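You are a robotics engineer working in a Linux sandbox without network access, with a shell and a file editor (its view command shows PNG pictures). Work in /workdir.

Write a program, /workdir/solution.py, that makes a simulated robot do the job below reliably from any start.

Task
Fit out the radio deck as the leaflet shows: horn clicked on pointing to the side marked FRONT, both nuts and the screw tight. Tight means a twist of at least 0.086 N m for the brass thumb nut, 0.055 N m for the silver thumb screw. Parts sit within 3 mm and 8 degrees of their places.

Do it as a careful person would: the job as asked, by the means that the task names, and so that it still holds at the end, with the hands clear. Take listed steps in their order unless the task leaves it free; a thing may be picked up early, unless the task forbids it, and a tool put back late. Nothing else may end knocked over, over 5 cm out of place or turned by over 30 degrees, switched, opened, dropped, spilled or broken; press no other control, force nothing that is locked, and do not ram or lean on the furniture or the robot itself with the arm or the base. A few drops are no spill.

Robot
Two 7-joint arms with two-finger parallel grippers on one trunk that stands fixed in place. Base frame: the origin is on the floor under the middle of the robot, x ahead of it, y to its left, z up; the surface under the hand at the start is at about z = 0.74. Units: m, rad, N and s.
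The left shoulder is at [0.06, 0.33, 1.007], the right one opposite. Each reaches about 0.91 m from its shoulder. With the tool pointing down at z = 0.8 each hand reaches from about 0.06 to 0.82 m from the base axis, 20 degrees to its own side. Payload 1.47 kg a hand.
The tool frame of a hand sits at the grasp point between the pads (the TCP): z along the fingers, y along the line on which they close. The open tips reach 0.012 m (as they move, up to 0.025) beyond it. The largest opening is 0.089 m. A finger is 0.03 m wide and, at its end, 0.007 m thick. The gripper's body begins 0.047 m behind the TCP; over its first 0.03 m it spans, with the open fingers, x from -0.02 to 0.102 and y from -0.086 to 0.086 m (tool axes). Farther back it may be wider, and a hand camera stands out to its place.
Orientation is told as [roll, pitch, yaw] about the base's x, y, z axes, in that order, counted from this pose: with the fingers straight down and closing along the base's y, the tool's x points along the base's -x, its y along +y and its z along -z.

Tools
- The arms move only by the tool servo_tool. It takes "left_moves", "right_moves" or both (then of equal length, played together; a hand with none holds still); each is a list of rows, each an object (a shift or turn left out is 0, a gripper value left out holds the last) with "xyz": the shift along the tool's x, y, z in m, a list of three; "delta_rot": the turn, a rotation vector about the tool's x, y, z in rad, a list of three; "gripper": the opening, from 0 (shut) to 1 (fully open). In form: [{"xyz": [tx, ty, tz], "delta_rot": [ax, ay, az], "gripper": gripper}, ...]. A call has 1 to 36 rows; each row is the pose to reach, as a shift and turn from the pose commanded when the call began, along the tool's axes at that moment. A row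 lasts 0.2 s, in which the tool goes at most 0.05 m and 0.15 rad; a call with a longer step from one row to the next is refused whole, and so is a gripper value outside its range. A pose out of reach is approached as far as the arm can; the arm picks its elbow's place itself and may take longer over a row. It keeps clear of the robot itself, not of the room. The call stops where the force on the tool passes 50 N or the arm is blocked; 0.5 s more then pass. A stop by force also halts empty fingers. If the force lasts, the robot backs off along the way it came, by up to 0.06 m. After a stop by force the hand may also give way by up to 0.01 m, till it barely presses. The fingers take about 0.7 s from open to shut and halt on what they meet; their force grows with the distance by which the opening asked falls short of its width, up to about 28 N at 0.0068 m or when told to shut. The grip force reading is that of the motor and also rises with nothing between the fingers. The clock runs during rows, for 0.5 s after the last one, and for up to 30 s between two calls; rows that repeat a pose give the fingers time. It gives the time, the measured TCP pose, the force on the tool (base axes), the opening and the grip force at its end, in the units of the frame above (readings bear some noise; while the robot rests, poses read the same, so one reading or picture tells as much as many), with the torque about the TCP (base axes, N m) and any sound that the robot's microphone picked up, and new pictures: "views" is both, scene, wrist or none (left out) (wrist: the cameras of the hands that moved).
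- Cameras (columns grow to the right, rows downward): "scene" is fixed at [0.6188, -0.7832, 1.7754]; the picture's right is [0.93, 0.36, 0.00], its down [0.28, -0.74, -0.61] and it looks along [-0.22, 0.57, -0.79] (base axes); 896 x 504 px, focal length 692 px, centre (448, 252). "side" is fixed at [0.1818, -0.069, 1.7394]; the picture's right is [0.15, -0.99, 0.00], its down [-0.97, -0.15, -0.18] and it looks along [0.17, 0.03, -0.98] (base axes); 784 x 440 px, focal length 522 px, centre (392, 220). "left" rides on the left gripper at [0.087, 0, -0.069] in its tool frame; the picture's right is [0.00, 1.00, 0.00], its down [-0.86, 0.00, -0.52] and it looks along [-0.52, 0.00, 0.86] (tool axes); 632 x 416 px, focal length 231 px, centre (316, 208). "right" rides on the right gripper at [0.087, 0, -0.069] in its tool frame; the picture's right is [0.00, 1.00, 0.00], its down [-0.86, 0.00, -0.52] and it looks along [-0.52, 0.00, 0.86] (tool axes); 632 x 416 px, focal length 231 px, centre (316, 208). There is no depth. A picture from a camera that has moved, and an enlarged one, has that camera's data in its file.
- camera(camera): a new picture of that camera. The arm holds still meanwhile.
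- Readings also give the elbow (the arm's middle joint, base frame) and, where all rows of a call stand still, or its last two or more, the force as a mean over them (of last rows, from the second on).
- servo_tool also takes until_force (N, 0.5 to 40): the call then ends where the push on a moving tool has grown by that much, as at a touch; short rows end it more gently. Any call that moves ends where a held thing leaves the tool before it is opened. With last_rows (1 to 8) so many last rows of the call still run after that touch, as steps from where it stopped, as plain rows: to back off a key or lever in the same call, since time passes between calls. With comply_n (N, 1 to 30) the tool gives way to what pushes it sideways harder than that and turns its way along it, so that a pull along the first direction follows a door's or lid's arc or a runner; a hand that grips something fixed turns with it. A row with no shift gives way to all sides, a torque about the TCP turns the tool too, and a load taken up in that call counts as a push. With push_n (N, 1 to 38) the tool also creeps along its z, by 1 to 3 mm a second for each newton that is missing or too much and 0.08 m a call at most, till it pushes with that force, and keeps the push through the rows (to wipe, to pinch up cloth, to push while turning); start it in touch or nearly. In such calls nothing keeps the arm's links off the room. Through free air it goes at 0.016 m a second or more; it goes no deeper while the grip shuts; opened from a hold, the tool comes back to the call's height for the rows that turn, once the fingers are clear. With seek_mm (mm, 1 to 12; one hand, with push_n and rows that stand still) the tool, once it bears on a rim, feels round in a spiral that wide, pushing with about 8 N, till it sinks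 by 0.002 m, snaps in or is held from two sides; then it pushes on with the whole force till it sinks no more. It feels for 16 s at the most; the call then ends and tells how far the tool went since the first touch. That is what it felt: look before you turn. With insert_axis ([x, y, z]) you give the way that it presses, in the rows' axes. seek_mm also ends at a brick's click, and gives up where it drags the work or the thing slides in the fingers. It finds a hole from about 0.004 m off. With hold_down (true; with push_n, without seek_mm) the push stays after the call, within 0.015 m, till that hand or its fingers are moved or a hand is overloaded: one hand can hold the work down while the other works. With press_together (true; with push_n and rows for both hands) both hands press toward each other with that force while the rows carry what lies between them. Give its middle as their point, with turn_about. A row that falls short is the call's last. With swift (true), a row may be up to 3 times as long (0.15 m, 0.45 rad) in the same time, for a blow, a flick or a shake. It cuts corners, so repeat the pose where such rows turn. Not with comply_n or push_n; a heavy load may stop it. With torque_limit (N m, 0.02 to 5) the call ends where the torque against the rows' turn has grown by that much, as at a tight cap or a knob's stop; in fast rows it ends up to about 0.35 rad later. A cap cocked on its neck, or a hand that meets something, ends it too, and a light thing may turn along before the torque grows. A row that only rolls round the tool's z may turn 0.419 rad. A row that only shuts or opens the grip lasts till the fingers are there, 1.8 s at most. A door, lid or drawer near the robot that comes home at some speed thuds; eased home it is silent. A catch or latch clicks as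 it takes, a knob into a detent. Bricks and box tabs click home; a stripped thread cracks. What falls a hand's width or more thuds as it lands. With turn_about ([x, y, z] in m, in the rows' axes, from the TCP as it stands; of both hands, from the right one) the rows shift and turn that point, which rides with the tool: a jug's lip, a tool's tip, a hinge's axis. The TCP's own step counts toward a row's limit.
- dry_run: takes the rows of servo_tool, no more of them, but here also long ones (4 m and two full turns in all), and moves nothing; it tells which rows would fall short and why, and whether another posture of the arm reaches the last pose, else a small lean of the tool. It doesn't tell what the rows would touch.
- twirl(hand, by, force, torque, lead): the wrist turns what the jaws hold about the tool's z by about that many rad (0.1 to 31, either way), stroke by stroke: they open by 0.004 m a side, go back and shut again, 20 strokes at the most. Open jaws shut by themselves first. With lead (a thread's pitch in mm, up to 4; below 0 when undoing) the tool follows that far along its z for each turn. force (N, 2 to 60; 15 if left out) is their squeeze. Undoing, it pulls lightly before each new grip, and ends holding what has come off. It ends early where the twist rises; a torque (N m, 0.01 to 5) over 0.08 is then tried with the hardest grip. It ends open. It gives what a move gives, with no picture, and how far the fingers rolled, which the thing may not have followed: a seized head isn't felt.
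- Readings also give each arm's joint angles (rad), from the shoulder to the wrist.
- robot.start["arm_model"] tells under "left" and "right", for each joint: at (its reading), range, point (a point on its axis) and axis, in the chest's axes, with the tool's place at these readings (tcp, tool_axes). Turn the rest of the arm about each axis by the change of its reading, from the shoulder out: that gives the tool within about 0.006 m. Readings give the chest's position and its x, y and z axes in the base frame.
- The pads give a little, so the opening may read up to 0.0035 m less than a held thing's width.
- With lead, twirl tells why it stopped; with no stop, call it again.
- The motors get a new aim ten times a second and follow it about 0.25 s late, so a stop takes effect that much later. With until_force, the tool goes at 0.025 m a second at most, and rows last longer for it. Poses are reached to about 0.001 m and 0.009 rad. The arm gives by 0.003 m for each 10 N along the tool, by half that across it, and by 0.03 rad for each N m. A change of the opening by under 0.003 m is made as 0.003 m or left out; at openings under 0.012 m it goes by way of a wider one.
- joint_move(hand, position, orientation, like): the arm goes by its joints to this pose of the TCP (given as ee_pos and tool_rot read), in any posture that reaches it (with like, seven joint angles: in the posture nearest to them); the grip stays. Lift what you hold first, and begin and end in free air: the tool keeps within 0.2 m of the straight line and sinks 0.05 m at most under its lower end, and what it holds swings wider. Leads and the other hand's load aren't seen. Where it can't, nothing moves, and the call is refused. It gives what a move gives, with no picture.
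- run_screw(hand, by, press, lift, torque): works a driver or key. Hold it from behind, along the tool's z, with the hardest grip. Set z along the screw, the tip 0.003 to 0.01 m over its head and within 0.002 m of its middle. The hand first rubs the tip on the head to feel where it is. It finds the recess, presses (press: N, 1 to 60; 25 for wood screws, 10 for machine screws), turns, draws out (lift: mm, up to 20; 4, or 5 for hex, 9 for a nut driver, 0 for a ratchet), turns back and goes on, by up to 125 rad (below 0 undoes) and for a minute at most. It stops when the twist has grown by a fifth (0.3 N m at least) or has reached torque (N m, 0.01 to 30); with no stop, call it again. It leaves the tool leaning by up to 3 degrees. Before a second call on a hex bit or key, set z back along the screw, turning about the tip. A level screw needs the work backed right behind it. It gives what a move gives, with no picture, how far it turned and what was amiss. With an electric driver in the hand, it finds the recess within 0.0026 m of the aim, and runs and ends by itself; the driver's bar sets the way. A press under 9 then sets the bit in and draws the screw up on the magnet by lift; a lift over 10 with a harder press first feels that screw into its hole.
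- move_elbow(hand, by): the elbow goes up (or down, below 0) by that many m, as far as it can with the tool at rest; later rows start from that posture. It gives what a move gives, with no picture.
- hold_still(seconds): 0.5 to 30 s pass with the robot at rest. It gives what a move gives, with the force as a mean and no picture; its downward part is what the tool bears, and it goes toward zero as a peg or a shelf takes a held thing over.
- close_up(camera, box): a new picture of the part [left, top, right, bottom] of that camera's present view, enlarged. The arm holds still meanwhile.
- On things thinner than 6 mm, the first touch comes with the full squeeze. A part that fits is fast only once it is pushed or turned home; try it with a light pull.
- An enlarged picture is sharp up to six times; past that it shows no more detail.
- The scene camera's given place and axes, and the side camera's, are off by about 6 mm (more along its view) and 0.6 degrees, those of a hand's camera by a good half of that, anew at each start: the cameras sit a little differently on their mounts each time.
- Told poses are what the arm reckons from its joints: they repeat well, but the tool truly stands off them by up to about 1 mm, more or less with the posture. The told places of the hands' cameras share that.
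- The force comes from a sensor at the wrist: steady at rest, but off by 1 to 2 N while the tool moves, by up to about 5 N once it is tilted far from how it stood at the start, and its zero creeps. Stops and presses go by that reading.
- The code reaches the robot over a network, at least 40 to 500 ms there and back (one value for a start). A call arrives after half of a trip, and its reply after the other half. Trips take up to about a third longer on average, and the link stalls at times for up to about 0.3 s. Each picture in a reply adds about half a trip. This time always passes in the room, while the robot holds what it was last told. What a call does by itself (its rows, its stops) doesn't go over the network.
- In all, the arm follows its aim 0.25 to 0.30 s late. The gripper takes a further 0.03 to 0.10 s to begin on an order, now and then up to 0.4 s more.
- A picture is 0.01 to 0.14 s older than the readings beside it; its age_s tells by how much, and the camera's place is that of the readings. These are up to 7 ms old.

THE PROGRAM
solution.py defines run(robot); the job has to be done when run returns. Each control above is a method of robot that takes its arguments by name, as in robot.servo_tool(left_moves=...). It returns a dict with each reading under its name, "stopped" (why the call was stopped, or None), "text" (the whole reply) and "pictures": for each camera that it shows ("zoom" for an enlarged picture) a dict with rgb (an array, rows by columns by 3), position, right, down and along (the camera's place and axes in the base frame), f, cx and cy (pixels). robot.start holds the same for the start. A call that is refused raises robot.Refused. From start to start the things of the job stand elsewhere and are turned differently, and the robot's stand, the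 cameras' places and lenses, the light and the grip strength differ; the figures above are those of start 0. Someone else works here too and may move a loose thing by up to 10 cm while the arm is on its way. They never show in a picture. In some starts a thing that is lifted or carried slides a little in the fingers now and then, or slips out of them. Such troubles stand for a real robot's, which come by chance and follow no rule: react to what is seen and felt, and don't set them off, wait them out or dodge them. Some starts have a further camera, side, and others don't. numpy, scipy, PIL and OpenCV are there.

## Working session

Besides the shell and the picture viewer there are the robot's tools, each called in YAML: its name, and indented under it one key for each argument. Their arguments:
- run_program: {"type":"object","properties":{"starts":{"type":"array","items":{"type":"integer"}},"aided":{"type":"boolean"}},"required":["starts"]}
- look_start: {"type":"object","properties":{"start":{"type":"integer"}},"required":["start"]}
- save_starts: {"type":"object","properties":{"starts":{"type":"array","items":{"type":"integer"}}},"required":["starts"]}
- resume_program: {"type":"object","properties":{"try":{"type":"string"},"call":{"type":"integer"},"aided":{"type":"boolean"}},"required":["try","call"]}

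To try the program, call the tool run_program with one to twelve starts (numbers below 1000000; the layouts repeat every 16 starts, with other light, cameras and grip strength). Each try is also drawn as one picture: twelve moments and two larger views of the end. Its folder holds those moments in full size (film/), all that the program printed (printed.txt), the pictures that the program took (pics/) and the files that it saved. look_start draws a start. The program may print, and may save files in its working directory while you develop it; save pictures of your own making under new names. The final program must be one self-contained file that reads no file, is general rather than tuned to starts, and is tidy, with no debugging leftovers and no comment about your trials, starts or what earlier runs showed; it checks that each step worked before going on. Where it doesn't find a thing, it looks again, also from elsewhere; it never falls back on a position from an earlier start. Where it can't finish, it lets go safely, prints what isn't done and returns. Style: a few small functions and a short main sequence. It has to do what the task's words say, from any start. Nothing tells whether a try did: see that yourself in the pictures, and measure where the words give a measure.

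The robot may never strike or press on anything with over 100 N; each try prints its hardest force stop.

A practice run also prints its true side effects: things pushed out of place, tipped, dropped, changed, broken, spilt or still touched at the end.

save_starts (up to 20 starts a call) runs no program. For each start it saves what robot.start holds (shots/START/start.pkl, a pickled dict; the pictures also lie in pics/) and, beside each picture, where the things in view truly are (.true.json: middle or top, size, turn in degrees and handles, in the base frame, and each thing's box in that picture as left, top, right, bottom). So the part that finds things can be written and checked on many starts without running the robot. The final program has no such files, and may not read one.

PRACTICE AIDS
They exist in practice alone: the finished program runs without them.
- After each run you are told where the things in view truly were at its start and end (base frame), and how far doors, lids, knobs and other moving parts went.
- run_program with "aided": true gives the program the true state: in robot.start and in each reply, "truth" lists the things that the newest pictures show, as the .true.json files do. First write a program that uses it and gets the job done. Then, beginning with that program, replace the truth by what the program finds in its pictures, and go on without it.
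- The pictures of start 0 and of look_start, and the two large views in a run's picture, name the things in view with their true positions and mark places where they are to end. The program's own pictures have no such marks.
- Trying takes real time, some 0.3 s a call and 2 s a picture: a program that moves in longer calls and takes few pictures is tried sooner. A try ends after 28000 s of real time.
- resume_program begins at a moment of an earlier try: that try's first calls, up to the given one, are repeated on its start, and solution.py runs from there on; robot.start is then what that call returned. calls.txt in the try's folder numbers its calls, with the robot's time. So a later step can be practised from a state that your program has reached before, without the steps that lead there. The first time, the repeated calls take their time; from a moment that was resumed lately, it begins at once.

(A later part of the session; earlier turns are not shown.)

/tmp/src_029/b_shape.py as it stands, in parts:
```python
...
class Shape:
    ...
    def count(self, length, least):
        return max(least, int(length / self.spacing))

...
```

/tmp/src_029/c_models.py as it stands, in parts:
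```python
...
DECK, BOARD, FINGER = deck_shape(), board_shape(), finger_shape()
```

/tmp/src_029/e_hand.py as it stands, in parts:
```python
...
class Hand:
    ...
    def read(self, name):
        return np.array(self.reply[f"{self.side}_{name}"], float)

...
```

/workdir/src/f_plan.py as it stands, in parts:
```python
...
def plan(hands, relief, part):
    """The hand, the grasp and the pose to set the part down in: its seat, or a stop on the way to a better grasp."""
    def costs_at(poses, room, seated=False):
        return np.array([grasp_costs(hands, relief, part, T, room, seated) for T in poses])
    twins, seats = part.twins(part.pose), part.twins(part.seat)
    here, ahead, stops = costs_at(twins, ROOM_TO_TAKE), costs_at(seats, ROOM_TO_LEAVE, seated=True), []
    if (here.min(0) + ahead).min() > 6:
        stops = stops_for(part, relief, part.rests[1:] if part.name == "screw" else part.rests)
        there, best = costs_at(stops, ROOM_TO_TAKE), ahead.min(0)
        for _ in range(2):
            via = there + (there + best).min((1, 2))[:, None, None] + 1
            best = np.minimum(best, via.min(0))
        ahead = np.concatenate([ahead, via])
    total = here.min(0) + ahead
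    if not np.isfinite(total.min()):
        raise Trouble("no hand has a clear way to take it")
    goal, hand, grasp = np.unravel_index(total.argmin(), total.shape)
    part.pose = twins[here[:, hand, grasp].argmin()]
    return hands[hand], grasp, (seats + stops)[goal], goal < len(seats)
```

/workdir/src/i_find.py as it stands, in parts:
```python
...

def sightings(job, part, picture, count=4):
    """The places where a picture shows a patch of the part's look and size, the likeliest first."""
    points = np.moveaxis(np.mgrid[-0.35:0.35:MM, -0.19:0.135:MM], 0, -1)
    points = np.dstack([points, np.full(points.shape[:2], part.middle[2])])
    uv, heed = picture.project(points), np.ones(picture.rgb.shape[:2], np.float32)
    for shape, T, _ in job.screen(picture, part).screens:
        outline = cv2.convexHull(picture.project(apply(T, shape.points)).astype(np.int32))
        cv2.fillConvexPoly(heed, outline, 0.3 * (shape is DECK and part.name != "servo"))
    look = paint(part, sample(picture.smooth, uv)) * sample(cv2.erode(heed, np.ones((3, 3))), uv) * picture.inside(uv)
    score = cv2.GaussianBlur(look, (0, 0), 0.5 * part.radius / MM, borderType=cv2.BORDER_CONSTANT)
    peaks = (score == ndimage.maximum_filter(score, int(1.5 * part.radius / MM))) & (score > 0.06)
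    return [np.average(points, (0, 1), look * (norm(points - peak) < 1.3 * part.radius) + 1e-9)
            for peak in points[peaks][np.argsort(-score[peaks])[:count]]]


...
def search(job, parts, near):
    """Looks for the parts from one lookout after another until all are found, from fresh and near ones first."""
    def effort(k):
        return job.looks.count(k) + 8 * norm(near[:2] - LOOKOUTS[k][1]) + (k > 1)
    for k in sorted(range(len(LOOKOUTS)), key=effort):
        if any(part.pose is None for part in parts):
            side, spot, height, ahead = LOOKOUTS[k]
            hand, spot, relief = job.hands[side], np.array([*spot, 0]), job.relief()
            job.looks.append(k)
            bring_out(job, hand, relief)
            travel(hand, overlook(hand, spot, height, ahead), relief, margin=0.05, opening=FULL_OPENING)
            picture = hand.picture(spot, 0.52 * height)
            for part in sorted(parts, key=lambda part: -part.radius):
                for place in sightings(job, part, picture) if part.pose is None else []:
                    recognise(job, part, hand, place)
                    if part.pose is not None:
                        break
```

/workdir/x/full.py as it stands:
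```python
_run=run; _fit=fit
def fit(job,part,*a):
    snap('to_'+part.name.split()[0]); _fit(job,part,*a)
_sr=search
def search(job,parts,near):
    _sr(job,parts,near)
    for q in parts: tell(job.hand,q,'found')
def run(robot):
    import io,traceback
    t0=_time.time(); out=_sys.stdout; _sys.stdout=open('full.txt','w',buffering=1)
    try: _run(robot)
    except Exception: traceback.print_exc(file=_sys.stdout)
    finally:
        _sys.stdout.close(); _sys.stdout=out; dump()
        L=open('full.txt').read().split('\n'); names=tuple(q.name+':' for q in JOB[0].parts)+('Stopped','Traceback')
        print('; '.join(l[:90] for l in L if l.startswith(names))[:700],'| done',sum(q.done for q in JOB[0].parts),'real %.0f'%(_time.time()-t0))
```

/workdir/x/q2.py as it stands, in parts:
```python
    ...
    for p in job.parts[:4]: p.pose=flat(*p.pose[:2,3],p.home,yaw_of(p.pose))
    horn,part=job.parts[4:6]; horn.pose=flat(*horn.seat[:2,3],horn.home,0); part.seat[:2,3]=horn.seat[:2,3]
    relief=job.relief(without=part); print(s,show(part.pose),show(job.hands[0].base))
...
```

```bash
cd /workdir && python - <<'EOF'
def sub(f,a,b):
    s=open(f).read(); assert s.count(a)==1,(f,a,s.count(a)); open(f,'w').write(s.replace(a,b))
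sub('src/i_find.py','''def sightings(job, part, picture, count=4):''','''def sightings(job, part, picture, on_deck, count=4):''')
sub('src/i_find.py','''0.3 * (shape is DECK and part.name != "servo"))''','''0.3 * (on_deck and shape is DECK and part.name != "servo"))''')
sub('src/i_find.py','''sightings(job, part, picture) if part.pose is None else []:''','''sightings(job, part, picture, job.looks.count(k) > 1) if part.pose is None else []:''')
sub('src/f_plan.py','''    if not np.isfinite(total.min()):
        raise''','''    if not np.isfinite(total.min()):
        part.pose = None
        raise''')
EOF
sed -i 's/part=job.parts\[4:6\]; horn.pose/part=job.parts[4:6]; horn.pose/' x/q2.py; ./mk.sh x/full.py; cat runs/029_start3/full.txt | sed -n '8,22p' | cut -c1-200
```

```text
SNAP to_servo call 92
take left lean0 spot[0. 7.] [96] servo est [-11.14  95.92  -0.36] r[ 0.  -0.  -9.2] | true-est [-0.3 -0.3 -0.4] yaw -9 tilt 0 #38
    until_force [98] t 208.4 tool [-11.6  95.8  47.3] F [-0.2 -0.3 -0.3] T [ 0.04 -0.03  0.  ] w 0.0296 
   [103 t215.2] servo_tool stopped=stopped in row 5 (left hand): the held thing left the tool; the commanded pose is now the measured one
servo: it slipped in the fingers
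found [118] servo est [-23.82  73.06  -0.36] r[ 0.   0.  -6.2] | true-est [ 3.4 -3.3 -1.6] yaw -6 tilt 0 #41
take right lean0 spot[0. 7.] [122] servo est [-20.98  71.75  -0.36] r[ 0. -0. -6.] | true-est [ 0.6 -2.  -1.6] yaw -6 tilt 0 #42
    until_force [124] t 258.8 tool [-21.   71.3  46.4] F [-0.7  0.2 -0.3] T [-0.03 -0.11  0.01] w 0.0296 
   [126 t262.3] servo_tool stopped=stopped in row 5 (right hand): the held thing left the tool; the commanded pose is now the measured one
servo: it slipped in the fingers
found [142] servo est [-20.96  72.92  -0.36] r[ -0.   -0.  -11.7] | true-est [-1.5 -1.2 -0.3] yaw -12 tilt 0 #45
take left lean0 spot[0. 7.] [146] servo est [-21.61  71.51  -0.36] r[  0.   -0.  -11.7] | true-est [-0.8  0.2 -0.3] yaw -12 tilt 0 #46
    until_force [148] t 308.2 tool [-21.6  71.3  47.4] F [-0.3 -0.3  0. ] T [ 0.04 -0.06  0.  ] w 0.0296 
    until_force [170] t 330.7 part [-48.1   0.4  15.9] F [-0.2 -0.5  0.4] T [ 0.06 -0.06 -0.01] w 0.0199 stopped in row 17 (left hand): touch
measure True [175] servo est [-47.64   0.22  15.58] r[-0.1 -0.2 -0.1] | true-est [-1.2 -0.5 -0.5] yaw -0 tilt 0 #60
```

run_program:
  starts: [16,17,18,19,21,22,25,26,12,13,14,15]
  aided: true

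```text
start 16: the program ran to its end; ended at 1169 s after 658 calls; force stops 0; side effects: none; picture: runs/030_start16/film.png
truly, at the start (base frame, m): new steering servo middle [0.325, -0.147, 0.766], turned -177.0 degrees; blue servo clamp middle [0.505, 0.166, 0.76], turned -90.0 degrees; yellow hard pack middle [0.55, -0.174, 0.762], turned 82.0 degrees; brass thumb nut middle [0.415, 0.22, 0.754], turned -90.0 degrees; brass thumb nut middle [0.414, 0.149, 0.754], turned 91.0 degrees; red servo horn middle [0.511, 0.085, 0.754], turned -90.0 degrees; silver thumb screw middle [0.398, -0.248, 0.756], turned 48.0 degrees; radio deck middle [0.46, -0.05, 0.778], turned -90.0 degrees; green parts board middle [0.46, -0.05, 0.749], turned -90.0 degrees; yellow tool chest middle [0.455, 0.365, 0.764], turned -90.0 degrees; beige tent roll middle [0.362, 0.37, 0.761], turned -90.0 degrees; white cool box lid middle [0.535, 0.38, 0.757], turned -90.0 degrees; radio deck leaflet middle [0.697, -0.101, 0.873], turned -90.0 degrees; red fire extinguisher middle [0.46, 0.435, 0.774], turned -90.0 degrees; green jerry can middle [0.375, 0.448, 0.774], turned -90.0 degrees; blue cool box middle [0.535, 0.48, 0.765], turned -90.0 degrees
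truly, at the end (base frame, m): new steering servo middle [0.458, 0.0, 0.788], turned -90.0 degrees; blue servo clamp middle [0.458, 0.0, 0.797], turned -90.0 degrees; yellow hard pack middle [0.459, -0.091, 0.78], turned -90.0 degrees; brass thumb nut middle [0.458, -0.036, 0.804], turned -138.0 degrees; brass thumb nut middle [0.458, 0.034, 0.804], turned 61.0 degrees; red servo horn middle [0.447, 0.01, 0.81], turned -92.0 degrees; silver thumb screw middle [0.458, 0.01, 0.817], turned -62.0 degrees; red jerry can middle [0.375, 0.5, 0.774], turned -90.0 degrees; green jerry can middle [0.375, 0.448, 0.774], turned -90.0 degrees; white gas bottle middle [0.46, 0.498, 0.772], turned -90.0 degrees; red fire extinguisher middle [0.46, 0.435, 0.774], turned -90.0 degrees; beige tent roll middle [0.362, 0.37, 0.761], turned -90.0 degrees; yellow tool chest middle [0.455, 0.365, 0.764], turned -90.0 degrees; roof rack middle [0.45, 0.671, 0.785], turned -90.0 degrees; blue cool box middle [0.535, 0.48, 0.765], turned -90.0 degrees; beige parts board middle [0.45, 0.67, 0.749], turned -90.0 degrees
 | done 7 real 1996

start 17: the program ran to its end; ended at 1536 s after 741 calls; force stops 0; side effects: none; picture: runs/030_start17/film.png
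truly, at the start (base frame, m): new steering servo middle [0.369, 0.139, 0.762], turned 7.0 degrees; blue servo clamp middle [0.555, 0.116, 0.76], turned -90.0 degrees; yellow hard pack middle [0.542, -0.397, 0.762], turned 30.0 degrees; brass thumb nut middle [0.436, 0.222, 0.744], turned -149.0 degrees; brass thumb nut middle [0.465, 0.115, 0.754], turned -90.0 degrees; red servo horn middle [0.538, 0.038, 0.754], turned 134.0 degrees; silver thumb screw middle [0.46, -0.24, 0.761], turned -90.0 degrees; radio deck middle [0.51, -0.1, 0.778], turned -90.0 degrees; green parts board middle [0.51, -0.1, 0.749], turned -90.0 degrees; radio deck leaflet middle [0.743, -0.083, 0.873], turned -88.0 degrees; yellow tool chest middle [0.505, 0.315, 0.764], turned -90.0 degrees; beige tent roll middle [0.412, 0.32, 0.761], turned -90.0 degrees; white cool box lid middle [0.585, 0.33, 0.757], turned -90.0 degrees; red fire extinguisher middle [0.51, 0.385, 0.774], turned -90.0 degrees
truly, at the end (base frame, m): new steering servo middle [0.51, -0.052, 0.788], turned -90.0 degrees; blue servo clamp middle [0.51, -0.052, 0.797], turned -90.0 degrees; yellow hard pack middle [0.509, -0.142, 0.78], turned -90.0 degrees; brass thumb nut middle [0.51, -0.017, 0.804], turned -88.0 degrees; brass thumb nut middle [0.51, -0.087, 0.804], turned -124.0 degrees; red servo horn middle [0.499, -0.041, 0.81], turned -91.0 degrees; silver thumb screw middle [0.51, -0.042, 0.817], turned -75.0 degrees; red jerry can middle [0.425, 0.45, 0.774], turned -90.0 degrees; green jerry can middle [0.425, 0.398, 0.774], turned -90.0 degrees; white gas bottle middle [0.51, 0.448, 0.772], turned -90.0 degrees; beige tent roll middle [0.412, 0.32, 0.761], turned -90.0 degrees; roof rack middle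 [0.5, 0.621, 0.785], turned -90.0 degrees; red fire extinguisher middle [0.51, 0.385, 0.774], turned -90.0 degrees; beige parts board middle [0.5, 0.62, 0.749], turned -90.0 degrees; yellow tool chest middle [0.505, 0.315, 0.764], turned -90.0 degrees; blue cool box middle [0.585, 0.43, 0.765], turned -90.0 degrees
 | done 7 real 2347

start 18: the program ran to its end; ended at 1487 s after 784 calls; force stops 0; side effects: none; picture: runs/030_start18/film.png
truly, at the start (base frame, m): new steering servo middle [0.708, 0.004, 0.772], turned 113.0 degrees; blue servo clamp middle [0.655, 0.166, 0.76], turned -90.0 degrees; yellow hard pack middle [0.476, -0.071, 0.759], turned 23.0 degrees; brass thumb nut middle [0.565, 0.22, 0.754], turned -90.0 degrees; brass thumb nut middle [0.565, 0.165, 0.754], turned -90.0 degrees; red servo horn middle [0.661, 0.085, 0.754], turned -90.0 degrees; silver thumb screw middle [0.581, -0.234, 0.756], turned -23.0 degrees; beige tent roll middle [0.512, 0.37, 0.761], turned -90.0 degrees; yellow tool chest middle [0.605, 0.365, 0.764], turned -90.0 degrees; radio deck middle [0.61, -0.05, 0.778], turned -90.0 degrees; green jerry can middle [0.525, 0.448, 0.774], turned -90.0 degrees; green parts board middle [0.61, -0.05, 0.749], turned -90.0 degrees; red fire extinguisher middle [0.61, 0.435, 0.774], turned -90.0 degrees; red jerry can middle [0.525, 0.5, 0.774], turned -90.0 degrees; white cool box lid middle [0.685, 0.38, 0.757], turned -90.0 degrees; radio deck leaflet middle [0.845, -0.052, 0.873], turned -92.0 degrees
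truly, at the end (base frame, m): new steering servo middle [0.607, -0.001, 0.788], turned -89.0 degrees; blue servo clamp middle [0.608, -0.001, 0.797], turned -88.0 degrees; yellow hard pack middle [0.608, -0.091, 0.78], turned -89.0 degrees; brass thumb nut middle [0.608, -0.036, 0.804], turned -136.0 degrees; brass thumb nut middle [0.607, 0.034, 0.804], turned -120.0 degrees; red servo horn middle [0.596, 0.008, 0.81], turned -89.0 degrees; silver thumb screw middle [0.607, 0.009, 0.817], turned 81.0 degrees; red jerry can middle [0.525, 0.5, 0.774], turned -90.0 degrees; green jerry can middle [0.525, 0.448, 0.774], turned -90.0 degrees; beige tent roll middle [0.512, 0.37, 0.761], turned -90.0 degrees; white gas bottle middle [0.61, 0.498, 0.772], turned -90.0 degrees; red fire extinguisher middle [0.61, 0.435, 0.774], turned -90.0 degrees; yellow tool chest middle [0.605, 0.365, 0.764], turned -90.0 degrees; roof rack middle [0.6, 0.671, 0.785], turned -90.0 degrees; beige parts board middle [0.6, 0.67, 0.749], turned -90.0 degrees; blue cool box middle [0.685, 0.48, 0.765], turned -90.0 degrees
first nut: the fingers did not get round it; screw: row 1 steps farther than a row can; nothing moved | done 7 real 2245

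start 19: the program ran to its end; ended at 1162 s after 683 calls; force stops 0; side effects: none; picture: runs/030_start19/film.png
truly, at the start (base frame, m): new steering servo middle [0.506, -0.039, 0.772], turned -99.0 degrees; blue servo clamp middle [0.455, 0.166, 0.76], turned -90.0 degrees; yellow hard pack middle [0.271, -0.171, 0.759], turned -179.0 degrees; brass thumb nut middle [0.367, 0.195, 0.754], turned 96.0 degrees; brass thumb nut middle [0.365, 0.165, 0.754], turned -90.0 degrees; red servo horn middle [0.461, 0.085, 0.754], turned -90.0 degrees; silver thumb screw middle [0.352, -0.172, 0.756], turned 151.0 degrees; radio deck middle [0.41, -0.05, 0.778], turned -90.0 degrees; radio deck leaflet middle [0.635, -0.049, 0.873], turned -89.0 degrees; green parts board middle [0.41, -0.05, 0.749], turned -90.0 degrees; yellow tool chest middle [0.405, 0.365, 0.764], turned -90.0 degrees; white cool box lid middle [0.485, 0.38, 0.757], turned -90.0 degrees; beige tent roll middle [0.312, 0.37, 0.761], turned -90.0 degrees; red fire extinguisher middle [0.41, 0.435, 0.774], turned -90.0 degrees; green jerry can middle [0.325, 0.448, 0.774], turned -90.0 degrees; blue cool box middle [0.485, 0.48, 0.765], turned -90.0 degrees
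truly, at the end (base frame, m): new steering servo middle [0.41, -0.001, 0.788], turned -90.0 degrees; blue servo clamp middle [0.411, -0.002, 0.797], turned -90.0 degrees; yellow hard pack middle [0.27, -0.171, 0.759], turned -180.0 degrees; brass thumb nut middle [0.41, -0.036, 0.804], turned 4.0 degrees; brass thumb nut middle [0.41, 0.034, 0.804], turned -98.0 degrees; red servo horn middle [0.399, 0.009, 0.81], turned -89.0 degrees; silver thumb screw middle [0.336, -0.05, 0.756], turned 91.0 degrees; red jerry can middle [0.325, 0.5, 0.774], turned -90.0 degrees; green jerry can middle [0.325, 0.448, 0.774], turned -90.0 degrees; white gas bottle middle [0.41, 0.498, 0.772], turned -90.0 degrees; red fire extinguisher middle [0.41, 0.435, 0.774], turned -90.0 degrees; beige tent roll middle [0.312, 0.37, 0.761], turned -90.0 degrees; yellow tool chest middle [0.405, 0.365, 0.764], turned -90.0 degrees; blue cool box middle [0.485, 0.48, 0.765], turned -90.0 degrees; roof rack middle [0.4, 0.671, 0.785], turned -90.0 degrees; white cool box lid middle [0.485, 0.38, 0.757], turned -90.0 degrees
screw: row 1 steps farther than a row can; nothing moved; screw: the fingers did not get round it; screw: the fingers did not get round it; screw: row 1 steps farther than a row can; nothing moved; screw: row 1 steps farther than a row can; nothing moved; screw: row 1 steps farther than a row can; nothing moved; Stopped: the screw could not be fitted. Not done: screw, pack. | done 5 real 1917

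start 21: the program ran to its end; ended at 1181 s after 684 calls; force stops 0; side effects: none; picture: runs/030_start21/film.png
truly, at the start (base frame, m): new steering servo middle [0.509, 0.248, 0.772], turned 154.0 degrees; blue servo clamp middle [0.505, 0.166, 0.76], turned -90.0 degrees; yellow hard pack middle [0.369, -0.274, 0.762], turned -52.0 degrees; brass thumb nut middle [0.299, 0.243, 0.744], turned 130.0 degrees; brass thumb nut middle [0.415, 0.165, 0.754], turned -90.0 degrees; red servo horn middle [0.498, 0.089, 0.755], turned 133.0 degrees; silver thumb screw middle [0.41, -0.19, 0.761], turned -90.0 degrees; radio deck middle [0.46, -0.05, 0.778], turned -90.0 degrees; green parts board middle [0.46, -0.05, 0.749], turned -90.0 degrees; yellow tool chest middle [0.455, 0.365, 0.764], turned -90.0 degrees; radio deck leaflet middle [0.69, -0.033, 0.873], turned -91.0 degrees; beige tent roll middle [0.362, 0.37, 0.761], turned -90.0 degrees; white cool box lid middle [0.535, 0.38, 0.757], turned -90.0 degrees; red fire extinguisher middle [0.46, 0.435, 0.774], turned -90.0 degrees; green jerry can middle [0.375, 0.448, 0.774], turned -90.0 degrees
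truly, at the end (base frame, m): new steering servo middle [0.459, -0.002, 0.788], turned -90.0 degrees; blue servo clamp middle [0.459, -0.002, 0.797], turned -90.0 degrees; yellow hard pack middle [0.459, -0.092, 0.78], turned -89.0 degrees; brass thumb nut middle [0.458, 0.034, 0.804], turned -132.0 degrees; brass thumb nut middle [0.459, -0.036, 0.804], turned -130.0 degrees; red servo horn middle [0.448, 0.009, 0.81], turned -92.0 degrees; silver thumb screw middle [0.459, 0.008, 0.817], turned -72.0 degrees; red jerry can middle [0.375, 0.5, 0.774], turned -90.0 degrees; green jerry can middle [0.375, 0.448, 0.774], turned -90.0 degrees; white gas bottle middle [0.46, 0.498, 0.772], turned -90.0 degrees; red fire extinguisher middle [0.46, 0.435, 0.774], turned -90.0 degrees; beige tent roll middle [0.362, 0.37, 0.761], turned -90.0 degrees; yellow tool chest middle [0.455, 0.365, 0.764], turned -90.0 degrees; roof rack middle [0.45, 0.671, 0.785], turned -90.0 degrees; blue cool box middle [0.535, 0.48, 0.765], turned -90.0 degrees; beige parts board middle [0.45, 0.67, 0.749], turned -90.0 degrees
 | done 7 real 1850

start 22: the program ran to its end; ended at 1108 s after 664 calls; force stops 0; side effects: none; picture: runs/030_start22/film.png
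truly, at the start (base frame, m): new steering servo middle [0.306, -0.201, 0.772], turned -167.0 degrees; blue servo clamp middle [0.455, 0.166, 0.76], turned -90.0 degrees; yellow hard pack middle [0.266, -0.045, 0.758], turned -112.0 degrees; brass thumb nut middle [0.258, 0.239, 0.744], turned 131.0 degrees; brass thumb nut middle [0.365, 0.165, 0.754], turned -90.0 degrees; red servo horn middle [0.442, 0.084, 0.754], turned 66.0 degrees; silver thumb screw middle [0.349, -0.259, 0.756], turned -91.0 degrees; radio deck middle [0.41, -0.05, 0.778], turned -90.0 degrees; green parts board middle [0.41, -0.05, 0.749], turned -90.0 degrees; radio deck leaflet middle [0.645, -0.14, 0.873], turned -92.0 degrees; yellow tool chest middle [0.405, 0.365, 0.764], turned -90.0 degrees; beige tent roll middle [0.312, 0.37, 0.761], turned -90.0 degrees; white cool box lid middle [0.485, 0.38, 0.757], turned -90.0 degrees
truly, at the end (base frame, m): new steering servo middle [0.41, -0.001, 0.788], turned -90.0 degrees; blue servo clamp middle [0.41, -0.002, 0.797], turned -90.0 degrees; yellow hard pack middle [0.41, -0.092, 0.78], turned -90.0 degrees; brass thumb nut middle [0.41, 0.034, 0.804], turned 165.0 degrees; brass thumb nut middle [0.41, -0.036, 0.804], turned -122.0 degrees; red servo horn middle [0.399, 0.009, 0.81], turned -90.0 degrees; silver thumb screw middle [0.41, 0.009, 0.817], turned 169.0 degrees; red jerry can middle [0.325, 0.5, 0.774], turned -90.0 degrees; green jerry can middle [0.325, 0.448, 0.774], turned -90.0 degrees; white gas bottle middle [0.41, 0.498, 0.772], turned -90.0 degrees; red fire extinguisher middle [0.41, 0.435, 0.774], turned -90.0 degrees; beige tent roll middle [0.312, 0.37, 0.761], turned -90.0 degrees; yellow tool chest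 middle [0.405, 0.365, 0.764], turned -90.0 degrees; blue cool box middle [0.485, 0.48, 0.765], turned -90.0 degrees; roof rack middle [0.4, 0.671, 0.785], turned -90.0 degrees; white cool box lid middle [0.485, 0.38, 0.757], turned -90.0 degrees
 | done 7 real 1830

start 25: the program ran to its end; ended at 1189 s after 684 calls; force stops 0; side effects: none; picture: runs/030_start25/film.png
truly, at the start (base frame, m): new steering servo middle [0.604, 0.06, 0.772], turned 170.0 degrees; blue servo clamp middle [0.755, 0.266, 0.76], turned -90.0 degrees; yellow hard pack middle [0.74, -0.201, 0.762], turned 136.0 degrees; brass thumb nut middle [0.665, 0.32, 0.754], turned -90.0 degrees; brass thumb nut middle [0.646, 0.244, 0.754], turned 170.0 degrees; red servo horn middle [0.761, 0.185, 0.754], turned -90.0 degrees; silver thumb screw middle [0.66, -0.09, 0.761], turned -90.0 degrees; red jerry can middle [0.625, 0.6, 0.774], turned -90.0 degrees; green jerry can middle [0.625, 0.548, 0.774], turned -90.0 degrees; beige tent roll middle [0.612, 0.47, 0.761], turned -90.0 degrees; radio deck middle [0.71, 0.05, 0.778], turned -90.0 degrees; green parts board middle [0.71, 0.05, 0.749], turned -90.0 degrees; white gas bottle middle [0.71, 0.598, 0.772], turned -90.0 degrees; red fire extinguisher middle [0.71, 0.535, 0.774], turned -90.0 degrees
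truly, at the end (base frame, m): new steering servo middle [0.708, 0.099, 0.788], turned -90.0 degrees; blue servo clamp middle [0.709, 0.099, 0.797], turned -90.0 degrees; yellow hard pack middle [0.709, 0.009, 0.78], turned -89.0 degrees; brass thumb nut middle [0.708, 0.133, 0.804], turned -118.0 degrees; brass thumb nut middle [0.709, 0.063, 0.804], turned 158.0 degrees; red servo horn middle [0.697, 0.109, 0.81], turned -92.0 degrees; silver thumb screw middle [0.708, 0.109, 0.817], turned -74.0 degrees; beige tent roll middle [0.612, 0.47, 0.761], turned -90.0 degrees; green jerry can middle [0.625, 0.548, 0.774], turned -90.0 degrees; red jerry can middle [0.625, 0.6, 0.774], turned -90.0 degrees
 | done 7 real 1938

start 26: the program ran to its end; ended at 1208 s after 668 calls; force stops 0; side effects: none; picture: runs/030_start26/film.png
truly, at the start (base frame, m): new steering servo middle [0.355, 0.208, 0.762], turned -77.0 degrees; blue servo clamp middle [0.555, 0.166, 0.76], turned -90.0 degrees; yellow hard pack middle [0.575, -0.353, 0.762], turned 158.0 degrees; brass thumb nut middle [0.476, 0.203, 0.754], turned -147.0 degrees; brass thumb nut middle [0.463, 0.123, 0.754], turned 114.0 degrees; red servo horn middle [0.541, 0.089, 0.754], turned -18.0 degrees; silver thumb screw middle [0.477, -0.175, 0.756], turned -17.0 degrees; radio deck middle [0.51, -0.05, 0.778], turned -90.0 degrees; green parts board middle [0.51, -0.05, 0.749], turned -90.0 degrees; yellow tool chest middle [0.505, 0.365, 0.764], turned -90.0 degrees; beige tent roll middle [0.412, 0.37, 0.761], turned -90.0 degrees; white cool box lid middle [0.585, 0.38, 0.757], turned -90.0 degrees; radio deck leaflet middle [0.745, -0.1, 0.873], turned -90.0 degrees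; red fire extinguisher middle [0.51, 0.435, 0.774], turned -90.0 degrees; green jerry can middle [0.425, 0.448, 0.774], turned -90.0 degrees; red jerry can middle [0.425, 0.5, 0.774], turned -90.0 degrees
truly, at the end (base frame, m): new steering servo middle [0.509, -0.002, 0.788], turned -90.0 degrees; blue servo clamp middle [0.51, -0.002, 0.797], turned -90.0 degrees; yellow hard pack middle [0.51, -0.092, 0.78], turned -90.0 degrees; brass thumb nut middle [0.51, -0.037, 0.804], turned 164.0 degrees; brass thumb nut middle [0.509, 0.033, 0.804], turned 47.0 degrees; red servo horn middle [0.498, 0.008, 0.81], turned -91.0 degrees; silver thumb screw middle [0.509, 0.008, 0.817], turned -91.0 degrees; red jerry can middle [0.425, 0.5, 0.774], turned -90.0 degrees; green jerry can middle [0.425, 0.448, 0.774], turned -90.0 degrees; beige tent roll middle [0.412, 0.37, 0.761], turned -90.0 degrees; white gas bottle middle [0.51, 0.498, 0.772], turned -90.0 degrees; red fire extinguisher middle [0.51, 0.435, 0.774], turned -90.0 degrees; yellow tool chest middle [0.505, 0.365, 0.764], turned -90.0 degrees; roof rack middle [0.5, 0.671, 0.785], turned -90.0 degrees; blue cool box middle [0.585, 0.48, 0.765], turned -90.0 degrees; beige parts board middle [0.5, 0.67, 0.749], turned -90.0 degrees
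pack: it is not in the fingers as it should be | done 7 real 1930

start 12: the program ran to its end; ended at 1400 s after 801 calls; force stops 0; side effects: none; picture: runs/030_start12/film.png
truly, at the start (base frame, m): new steering servo middle [0.48, 0.237, 0.772], turned -178.0 degrees; blue servo clamp middle [0.455, 0.166, 0.76], turned -90.0 degrees; yellow hard pack middle [0.321, -0.288, 0.762], turned 171.0 degrees; brass thumb nut middle [0.267, 0.241, 0.744], turned -77.0 degrees; brass thumb nut middle [0.365, 0.165, 0.754], turned -90.0 degrees; red servo horn middle [0.429, 0.082, 0.754], turned 162.0 degrees; silver thumb screw middle [0.386, -0.224, 0.756], turned 46.0 degrees; radio deck middle [0.41, -0.05, 0.778], turned -90.0 degrees; yellow tool chest middle [0.405, 0.365, 0.764], turned -90.0 degrees; green parts board middle [0.41, -0.05, 0.749], turned -90.0 degrees; white cool box lid middle [0.485, 0.38, 0.757], turned -90.0 degrees; beige tent roll middle [0.312, 0.37, 0.761], turned -90.0 degrees; radio deck leaflet middle [0.641, -0.1, 0.873], turned -89.0 degrees; red fire extinguisher middle [0.41, 0.435, 0.774], turned -90.0 degrees; green jerry can middle [0.325, 0.448, 0.774], turned -90.0 degrees; blue cool box middle [0.485, 0.48, 0.765], turned -90.0 degrees
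truly, at the end (base frame, m): new steering servo middle [0.41, -0.001, 0.788], turned -90.0 degrees; blue servo clamp middle [0.41, -0.002, 0.797], turned -90.0 degrees; yellow hard pack middle [0.41, -0.091, 0.78], turned -90.0 degrees; brass thumb nut middle [0.409, 0.034, 0.804], turned -66.0 degrees; brass thumb nut middle [0.41, -0.036, 0.804], turned -118.0 degrees; red servo horn middle [0.399, 0.007, 0.81], turned -80.0 degrees; silver thumb screw middle [0.41, 0.009, 0.817], turned -85.0 degrees; red jerry can middle [0.325, 0.5, 0.774], turned -90.0 degrees; green jerry can middle [0.325, 0.448, 0.774], turned -90.0 degrees; white gas bottle middle [0.41, 0.498, 0.772], turned -90.0 degrees; red fire extinguisher middle [0.41, 0.435, 0.774], turned -90.0 degrees; beige tent roll middle [0.312, 0.37, 0.761], turned -90.0 degrees; yellow tool chest middle [0.405, 0.365, 0.764], turned -90.0 degrees; blue cool box middle [0.485, 0.48, 0.765], turned -90.0 degrees; roof rack middle [0.4, 0.671, 0.785], turned -90.0 degrees; white cool box lid middle [0.485, 0.38, 0.757], turned -90.0 degrees
horn: it does not go in | done 7 real 2162

start 13: the program ran to its end; ended at 1275 s after 771 calls; force stops 0; side effects: none; picture: runs/030_start13/film.png
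truly, at the start (base frame, m): new steering servo middle [0.302, 0.078, 0.762], turned 98.0 degrees; blue servo clamp middle [0.505, 0.116, 0.76], turned -90.0 degrees; yellow hard pack middle [0.432, -0.347, 0.762], turned -88.0 degrees; brass thumb nut middle [0.402, 0.17, 0.754], turned 1.0 degrees; brass thumb nut middle [0.407, 0.056, 0.754], turned -166.0 degrees; red servo horn middle [0.511, 0.035, 0.754], turned -90.0 degrees; silver thumb screw middle [0.389, -0.176, 0.756], turned 140.0 degrees; radio deck middle [0.46, -0.1, 0.778], turned -90.0 degrees; green parts board middle [0.46, -0.1, 0.749], turned -90.0 degrees; yellow tool chest middle [0.455, 0.315, 0.764], turned -90.0 degrees; beige tent roll middle [0.362, 0.32, 0.761], turned -90.0 degrees; radio deck leaflet middle [0.686, -0.121, 0.873], turned -89.0 degrees; white cool box lid middle [0.535, 0.33, 0.757], turned -90.0 degrees; red fire extinguisher middle [0.46, 0.385, 0.774], turned -90.0 degrees; green jerry can middle [0.375, 0.398, 0.774], turned -90.0 degrees; blue cool box middle [0.535, 0.43, 0.765], turned -90.0 degrees
truly, at the end (base frame, m): new steering servo middle [0.46, -0.051, 0.788], turned -90.0 degrees; blue servo clamp middle [0.46, -0.052, 0.797], turned -90.0 degrees; yellow hard pack middle [0.46, -0.141, 0.78], turned -90.0 degrees; brass thumb nut middle [0.46, -0.086, 0.804], turned -34.0 degrees; brass thumb nut middle [0.459, -0.016, 0.804], turned 117.0 degrees; red servo horn middle [0.449, -0.041, 0.81], turned -89.0 degrees; silver thumb screw middle [0.46, -0.041, 0.817], turned -101.0 degrees; red jerry can middle [0.375, 0.45, 0.774], turned -90.0 degrees; green jerry can middle [0.375, 0.398, 0.774], turned -90.0 degrees; white gas bottle middle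 [0.46, 0.448, 0.772], turned -90.0 degrees; red fire extinguisher middle [0.46, 0.385, 0.774], turned -90.0 degrees; roof rack middle [0.45, 0.621, 0.785], turned -90.0 degrees; beige tent roll middle [0.362, 0.32, 0.761], turned -90.0 degrees; beige parts board middle [0.45, 0.62, 0.749], turned -90.0 degrees; blue cool box middle [0.535, 0.43, 0.765], turned -90.0 degrees; yellow tool chest middle [0.455, 0.315, 0.764], turned -90.0 degrees
screw: row 1 steps farther than a row can; nothing moved; screw: row 1 steps farther than a row can; nothing moved; screw: row 1 steps farther than a row can; nothing moved; screw: the fingers did not get round it; screw: row 1 steps farther than a row can; nothing moved | done 7 real 2006

start 14: the program ran to its end; ended at 1417 s after 699 calls; force stops 0; side effects: none; picture: runs/030_start14/film.png
truly, at the start (base frame, m): new steering servo middle [0.249, 0.182, 0.762], turned -173.0 degrees; blue servo clamp middle [0.455, 0.166, 0.76], turned -90.0 degrees; yellow hard pack middle [0.296, -0.106, 0.762], turned 83.0 degrees; brass thumb nut middle [0.377, 0.227, 0.754], turned -63.0 degrees; brass thumb nut middle [0.376, 0.1, 0.754], turned 164.0 degrees; red servo horn middle [0.445, 0.084, 0.754], turned 154.0 degrees; silver thumb screw middle [0.36, -0.211, 0.756], turned 121.0 degrees; yellow tool chest middle [0.405, 0.365, 0.764], turned -90.0 degrees; white cool box lid middle [0.485, 0.38, 0.757], turned -90.0 degrees; red fire extinguisher middle [0.41, 0.435, 0.774], turned -90.0 degrees; beige tent roll middle [0.312, 0.37, 0.761], turned -90.0 degrees; radio deck leaflet middle [0.643, -0.096, 0.873], turned -88.0 degrees; green jerry can middle [0.325, 0.448, 0.774], turned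 -90.0 degrees; radio deck middle [0.41, -0.05, 0.778], turned -90.0 degrees; blue cool box middle [0.485, 0.48, 0.765], turned -90.0 degrees; white gas bottle middle [0.41, 0.498, 0.772], turned -90.0 degrees
truly, at the end (base frame, m): new steering servo middle [0.41, -0.001, 0.788], turned -90.0 degrees; blue servo clamp middle [0.41, -0.001, 0.797], turned -90.0 degrees; yellow hard pack middle [0.292, -0.105, 0.76], turned 86.0 degrees; brass thumb nut middle [0.409, -0.036, 0.804], turned -90.0 degrees; brass thumb nut middle [0.409, 0.034, 0.804], turned 152.0 degrees; red servo horn middle [0.398, 0.009, 0.81], turned -88.0 degrees; silver thumb screw middle [0.405, 0.091, 0.756], turned -89.0 degrees; red jerry can middle [0.325, 0.5, 0.774], turned -90.0 degrees; green jerry can middle [0.325, 0.448, 0.774], turned -90.0 degrees; white gas bottle middle [0.41, 0.498, 0.772], turned -90.0 degrees; red fire extinguisher middle [0.41, 0.435, 0.774], turned -90.0 degrees; beige tent roll middle [0.312, 0.37, 0.761], turned -90.0 degrees; yellow tool chest middle [0.405, 0.365, 0.764], turned -90.0 degrees; blue cool box middle [0.485, 0.48, 0.765], turned -90.0 degrees; roof rack middle [0.4, 0.671, 0.785], turned -90.0 degrees; white cool box lid middle [0.485, 0.38, 0.757], turned -90.0 degrees
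screw: the left arm does not reach; screw: row 1 steps farther than a row can; nothing moved; screw: row 1 steps farther than a row can; nothing moved; screw: the left arm does not reach; screw: row 1 steps farther than a row can; nothing moved; screw: the left arm does not reach; Stopped: the screw could not be fitted. Not done: screw, pack. | done 5 real 2127

start 15: the program ran to its end; ended at 294 s after 169 calls; force stops 2, the hardest at 50 N; side effects: sd servo is still touched; picture: runs/030_start15/film.png
truly, at the start (base frame, m): new steering servo middle [0.349, -0.184, 0.762], turned -126.0 degrees; blue servo clamp middle [0.555, 0.166, 0.76], turned -90.0 degrees; yellow hard pack middle [0.563, -0.276, 0.762], turned -69.0 degrees; brass thumb nut middle [0.459, 0.235, 0.754], turned -100.0 degrees; brass thumb nut middle [0.465, 0.165, 0.754], turned -90.0 degrees; red servo horn middle [0.53, 0.088, 0.754], turned -124.0 degrees; silver thumb screw middle [0.447, -0.13, 0.756], turned -10.0 degrees; radio deck middle [0.51, -0.05, 0.778], turned -90.0 degrees; green parts board middle [0.51, -0.05, 0.749], turned -90.0 degrees; radio deck leaflet middle [0.737, -0.064, 0.873], turned -90.0 degrees
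truly, at the end (base frame, m): new steering servo middle [0.329, 0.499, 0.985], turned 2.0 degrees; blue servo clamp middle [0.555, 0.166, 0.76], turned -90.0 degrees; yellow hard pack middle [0.563, -0.276, 0.762], turned -69.0 degrees; brass thumb nut middle [0.459, 0.235, 0.754], turned -100.0 degrees; brass thumb nut middle [0.465, 0.165, 0.754], turned -90.0 degrees; red servo horn middle [0.53, 0.087, 0.754], turned -124.0 degrees; silver thumb screw middle [0.447, -0.129, 0.756], turned 80.0 degrees; red jerry can middle [0.425, 0.5, 0.774], turned -90.0 degrees; green jerry can middle [0.425, 0.448, 0.774], turned -90.0 degrees; beige tent roll middle [0.412, 0.37, 0.761], turned -90.0 degrees; white gas bottle middle [0.51, 0.498, 0.772], turned -90.0 degrees; red fire extinguisher middle [0.51, 0.435, 0.774], turned -90.0 degrees; yellow tool chest middle [0.505, 0.365, 0.764], turned -90.0 degrees; roof rack middle [0.5, 0.671, 0.785], turned -90.0 degrees; blue cool box middle [0.585, 0.48, 0.765], turned -90.0 degrees; beige parts board middle [0.5, 0.67, 0.749], turned -90.0 degrees
servo: it slipped in the fingers; servo: the left arm does not reach; servo: the left arm does not reach; servo: the left arm does not reach; servo: the left arm does not reach; servo: the left arm does not reach; Stopped: the servo could not be fitted. Not done: servo, clamp, first nut, second nut, hor | done 0 real 538
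```

```bash
cd /workdir; sed -n '/SNAP to_screw/,$p' runs/030_start19/full.txt | cut -c1-190 | head -40; echo; sed -n '/SNAP to_screw/,$p' runs/030_start14/full.txt | cut -c1-190 | head -30
```

```text
SNAP to_screw call 521
take left lean15 spot[-9.   3.2] [530] screw est [113.49 -52.26   6.24] r[80.8 46.9 46.9] | true-est [ 0.4 -1.2 -0.9] yaw -119 tilt 90 #101
    until_force [532] t 862.3 tool [119.6 -61.   28.1] F [0.2 0.7 0.4] T [-0.11  0.    0.05] w 0.0288 
    until_force [534] t 865.3 part [113.6 -51.5  31.7] F [0.1 0.5 0.2] T [-0.07 -0.01  0.04] w 0.0191 
    until_force [540] t 873.6 part [  4.6 -67.3   6.5] F [0.  0.1 0.1] T [-0.02 -0.04  0.03] w 0.0191 stopped in row 8 (left hand): touch
take right lean45 spot[-9.   3.2] [551] screw est [  3.62 -67.37   6.24] r[ 88.1 -21.6 -21.5] | true-est [-0.3  1.4 -0.6] yaw 153 tilt 90 #104
    until_force [553] t 900.7 tool [ -7.7 -88.8  27.9] F [-0.4  0.1 -0.8] T [-0.04 -0.11  0.  ] w 0.022 
    until_force [555] t 903.7 part [  3.8 -67.2  31.3] F [-0.6 -0.1 -1. ] T [-0.04 -0.15  0.01] w 0.0121 
screw: row 1 steps farther than a row can; nothing moved
    until_force [560] t 913.8 part [-35.6 -26.3  69.3] F [-0.5  0.1 -0.7] T [ 0.02 -0.09 -0.04] w 0.0121 
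    until_force [566] t 927.7 part [  5.2 -66.5   6.4] F [-0.8  0.2 -0.2] T [-0.02 -0.12  0.03] w 0.0121 stopped in row 9 (right hand): touch
take right lean45 spot[-9.   3.2] [572] screw est [  4.66 -67.1    6.24] r[ 87.8 -23.3 -23.3] | true-est [-1.   1.  -0.6] yaw 150 tilt 90 #107
    until_force [574] t 942.7 tool [ -7.3 -88.9  28.2] F [-0.4  0.  -0.7] T [-0.04 -0.12  0.02] w 0.022 stopped in row 7 (right hand): touch
screw: the fingers did not get round it
take right lean45 spot[-9.   3.2] [582] screw est [  4.72 -66.77   6.24] r[ 87.7 -23.5 -23.5] | true-est [-1.   0.6 -0.6] yaw 150 tilt 90 #108
    until_force [584] t 961.3 tool [ -8.1 -88.7  28. ] F [-0.3 -0.3 -0.2] T [-0.04 -0.15  0.03] w 0.022 stopped in row 7 (right hand): touch
screw: the fingers did not get round it
take left lean0 spot[0. 5.] [598] screw est [  4.18 -66.88   6.24] r[ 87.9 -22.9 -22.9] | true-est [-0.3 -0.5 -1.1] yaw 150 tilt 90 #109
    until_force [600] t 994.1 tool [ -2.5 -80.2  26. ] F [-0.4  0.7 -0.1] T [-0.11 -0.06  0.04] w 0.0231 
    until_force [602] t 997.3 part [  4.6 -66.6  31.7] F [ 0.1  0.8 -0.4] T [-0.13  0.    0.03] w 0.0123 
    until_force [608] t 1004.1 part [  0.1 -65.4   6.1] F [0.  0.4 0.4] T [-0.07 -0.02  0.04] w 0.0123 stopped in row 8 (left hand): touch
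take left lean45 spot[-9.   3.2] [617] screw est [ -2.49 -64.69   6.24] r[90.  -0.3 -0.3] | true-est [-0.3 -0.4 -1.1] yaw 180 tilt 90 #112
    until_force [619] t 1025.8 tool [ -2.1 -88.8  27.7] F [-1.7  0.4  1.2] T [-0.04 -0.04 -0.01] w 0.0216 
    until_force [621] t 1029.0 part [ -2.7 -63.8  31. ] F [ 0.  -0.1 -1.4] T [ 0.   -0.14  0.03] w 0.0121 
screw: row 1 steps farther than a row can; nothing moved
    until_force [626] t 1040.6 part [-37.8 -21.5 101.5] F [-0.1  0.5 -0.5] T [-0.11 -0.04  0.  ] w 0.0121 
    until_force [632] t 1056.6 part [  0.7 -66.    5.8] F [-0.1 -0.1 -0.5] T [-0.03 -0.07  0.01] w 0.0121 stopped in row 9 (left hand): touch
take left lean45 spot[-11.    3.8] [638] screw est [  0.13 -67.02   6.24] r[90.   0.5  0.5] | true-est [-0.1 -0.1 -1.1] yaw -179 tilt 90 #115
    until_force [640] t 1071.5 tool [  0.3 -89.   28.8] F [ 0.3 -0.3 -1.2] T [ 0.03 -0.09  0.06] w 0.022 
    until_force [642] t 1074.8 part [  0.5 -67.1  30.9] F [ 0.1 -0.4 -0.9] T [ 0.04 -0.08  0.08] w 0.0121 
screw: row 1 steps farther than a row can; nothing moved
    until_force [647] t 1086.6 part [-37.2 -20.1 103.3] F [-0.2  0.3 -0.7] T [-0.1  -0.06  0.03] w 0.0121 
    until_force [652] t 1101.4 part [ -0.2 -65.5   5.4] F [ 0.  -0.1 -0.2] T [-0.01 -0.08  0.02] w 0.0121 stopped in row 8 (left hand): touch
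take left lean45 spot[-11.    3.8] [658] screw est [  0.24 -64.78   6.24] r[90.  -0.6 -0.6] | true-est [ 0.1 -0.4 -1.1] yaw 180 tilt 90 #118
    until_force [660] t 1116.6 tool [ -0.8 -86.4  28.9] F [-0.3 -0.2 -1. ] T [ 0.02 -0.13  0.06] w 0.022 
    until_force [662] t 1119.8 part [ -0.1 -64.4  31. ] F [ 0.   0.3 -1.1] T [-0.04 -0.1  -0.01] w 0.0121 
screw: row 1 steps farther than a row can; nothing moved
    until_force [667] t 1131.4 part [-36.4 -19.3 104.1] F [-0.1  0.7 -0.1] T [-0.09 -0.02  0.  ] w 0.0121 
    until_force [672] t 1146.0 part [ -0.3 -64.7   5.6] F [-0.4 -0.2 -0.3] T [ 0.01 -0.08  0.04] w 0.0121 stopped in row 8 (left hand): touch
Stopped: the screw could not be fitted. Not done: screw, pack.

SNAP to_screw call 532
take left lean0 spot[9. 5.] [541] screw est [165.89 -58.39   6.24] r[  32.8 -108.1 -108.1] | true-est [-0.4 -0.6 -1. ] yaw -149 tilt 90 #117
    until_force [543] t 1043.1 tool [167.8 -45.   25. ] F [-0.1  0.3 -0.5] T [-0.05 -0.04  0.  ] w 0.0288 
    until_force [545] t 1046.7 part [165.1 -58.2  31.9] F [ 0.  -0.2 -0.7] T [ 0.03 -0.02 -0.01] w 0.0191 
    until_force [552] t 1060.3 part [-139.9    4.1    6.7] F [-0.3  0.2  0.3] T [-0.06 -0.02  0.  ] w 0.0191 stopped in row 7 (left hand): touch
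take left lean45 spot[-9.   3.2] [560] screw est [-142.16    4.56    6.24] r[90.   1.5  1.6] | true-est [-0. -1. -1.] yaw 2 tilt 90 #120
    until_force [562] t 1087.1 tool [-140.8  -19.7   27.8] F [-1.   0.2  1. ] T [ 0.05 -0.09  0.11] w 0.0229 
    until_force [564] t 1090.7 part [-141.8    4.4   30.2] F [ 0.2  0.4 -1.2] T [-0.04 -0.08  0.03] w 0.0123 
screw: the left arm does not reach
    until_force [572] t 1108.4 part [-82.5   0.3  95.8] F [ 0.1  0.3 -0.8] T [-0.14  0.01  0.04] w 0.0123 
    until_force [578] t 1125.9 part [-141.1    4.2    5.8] F [0.3 0.4 0. ] T [-0.05 -0.07  0.03] w 0.0123 stopped in row 8 (left hand): touch
take left lean45 spot[-11.    3.8] [584] screw est [-140.93    4.36    6.24] r[90.  -0.1 -0.1] | true-est [ 0.1 -0.8 -1. ] yaw 0 tilt 90 #123
    until_force [586] t 1144.6 tool [-141.   -17.    28.7] F [ 0.   0.4 -1.5] T [-0.05 -0.15  0.02] w 0.022 
    until_force [588] t 1148.3 part [-141.     3.    31.3] F [ 0.5  0.5 -1.4] T [-0.06 -0.08  0.  ] w 0.0121 
screw: row 1 steps farther than a row can; nothing moved
    until_force [593] t 1162.5 part [-85.8   3.3  95.5] F [-0.3  0.5 -1.2] T [-0.19 -0.05  0.06] w 0.0121 
    until_force [599] t 1180.3 part [-141.2    4.7    6.5] F [ 0.4  0.6 -1. ] T [-0.08 -0.11 -0.01] w 0.0121 stopped in row 9 (left hand): touch
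take left lean45 spot[-9.   3.2] [605] screw est [-141.84    5.84    6.24] r[90.   0.7  0.7] | true-est [-0.2 -1.3 -1. ] yaw 0 tilt 90 #126
    until_force [607] t 1198.9 tool [-142.   -17.3   28. ] F [ 0.4  0.2 -1.2] T [-0.01 -0.08  0.04] w 0.022 
    until_force [609] t 1202.7 part [-143.     5.7   30.7] F [ 0.6  0.5 -1.1] T [-0.04 -0.03  0.02] w 0.0121 
screw: row 1 steps farther than a row can; nothing moved
    until_force [614] t 1216.1 part [-85.    1.8  95.3] F [-0.4  0.8 -0.4] T [-0.16 -0.02  0.06] w 0.0121 
    until_force [620] t 1233.3 part [-141.8    4.6    5.7] F [ 0.5  0.2 -1. ] T [-0.05 -0.07  0.01] w 0.0121 stopped in row 9 (left hand): touch
take left lean45 spot[-11.    3.8] [626] screw est [-141.29    4.53    6.24] r[90.  -0.1 -0.1] | true-est [ 0.4 -1.  -1. ] yaw 0 tilt 90 #129
    until_force [628] t 1252.1 tool [-141.4  -17.    29.2] F [ 0.   1.  -1.3] T [-0.11 -0.12 -0.05] w 0.022 
    until_force [630] t 1255.7 part [-141.9    4.2   30.7] F [ 0.7  0.6 -1.5] T [-0.05 -0.07  0.  ] w 0.0121 
screw: the left arm does not reach
    until_force [638] t 1272.6 part [-83.5   2.3  96.9] F [ 0.2  0.6 -1.3] T [-0.21  0.    0.02] w 0.0121 
    until_force [644] t 1290.0 part [-141.3    4.4    6.3] F [0.4 0.9 0.1] T [-0.05 -0.03  0.01] w 0.0121 stopped in row 9 (left hand): touch
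take left lean45 spot[-9.   3.2] [650] screw est [-141.53    5.01    6.24] r[90.   0.1  0.1] | true-est [ 0.6 -0.4 -1. ] yaw 0 tilt 90 #132
```

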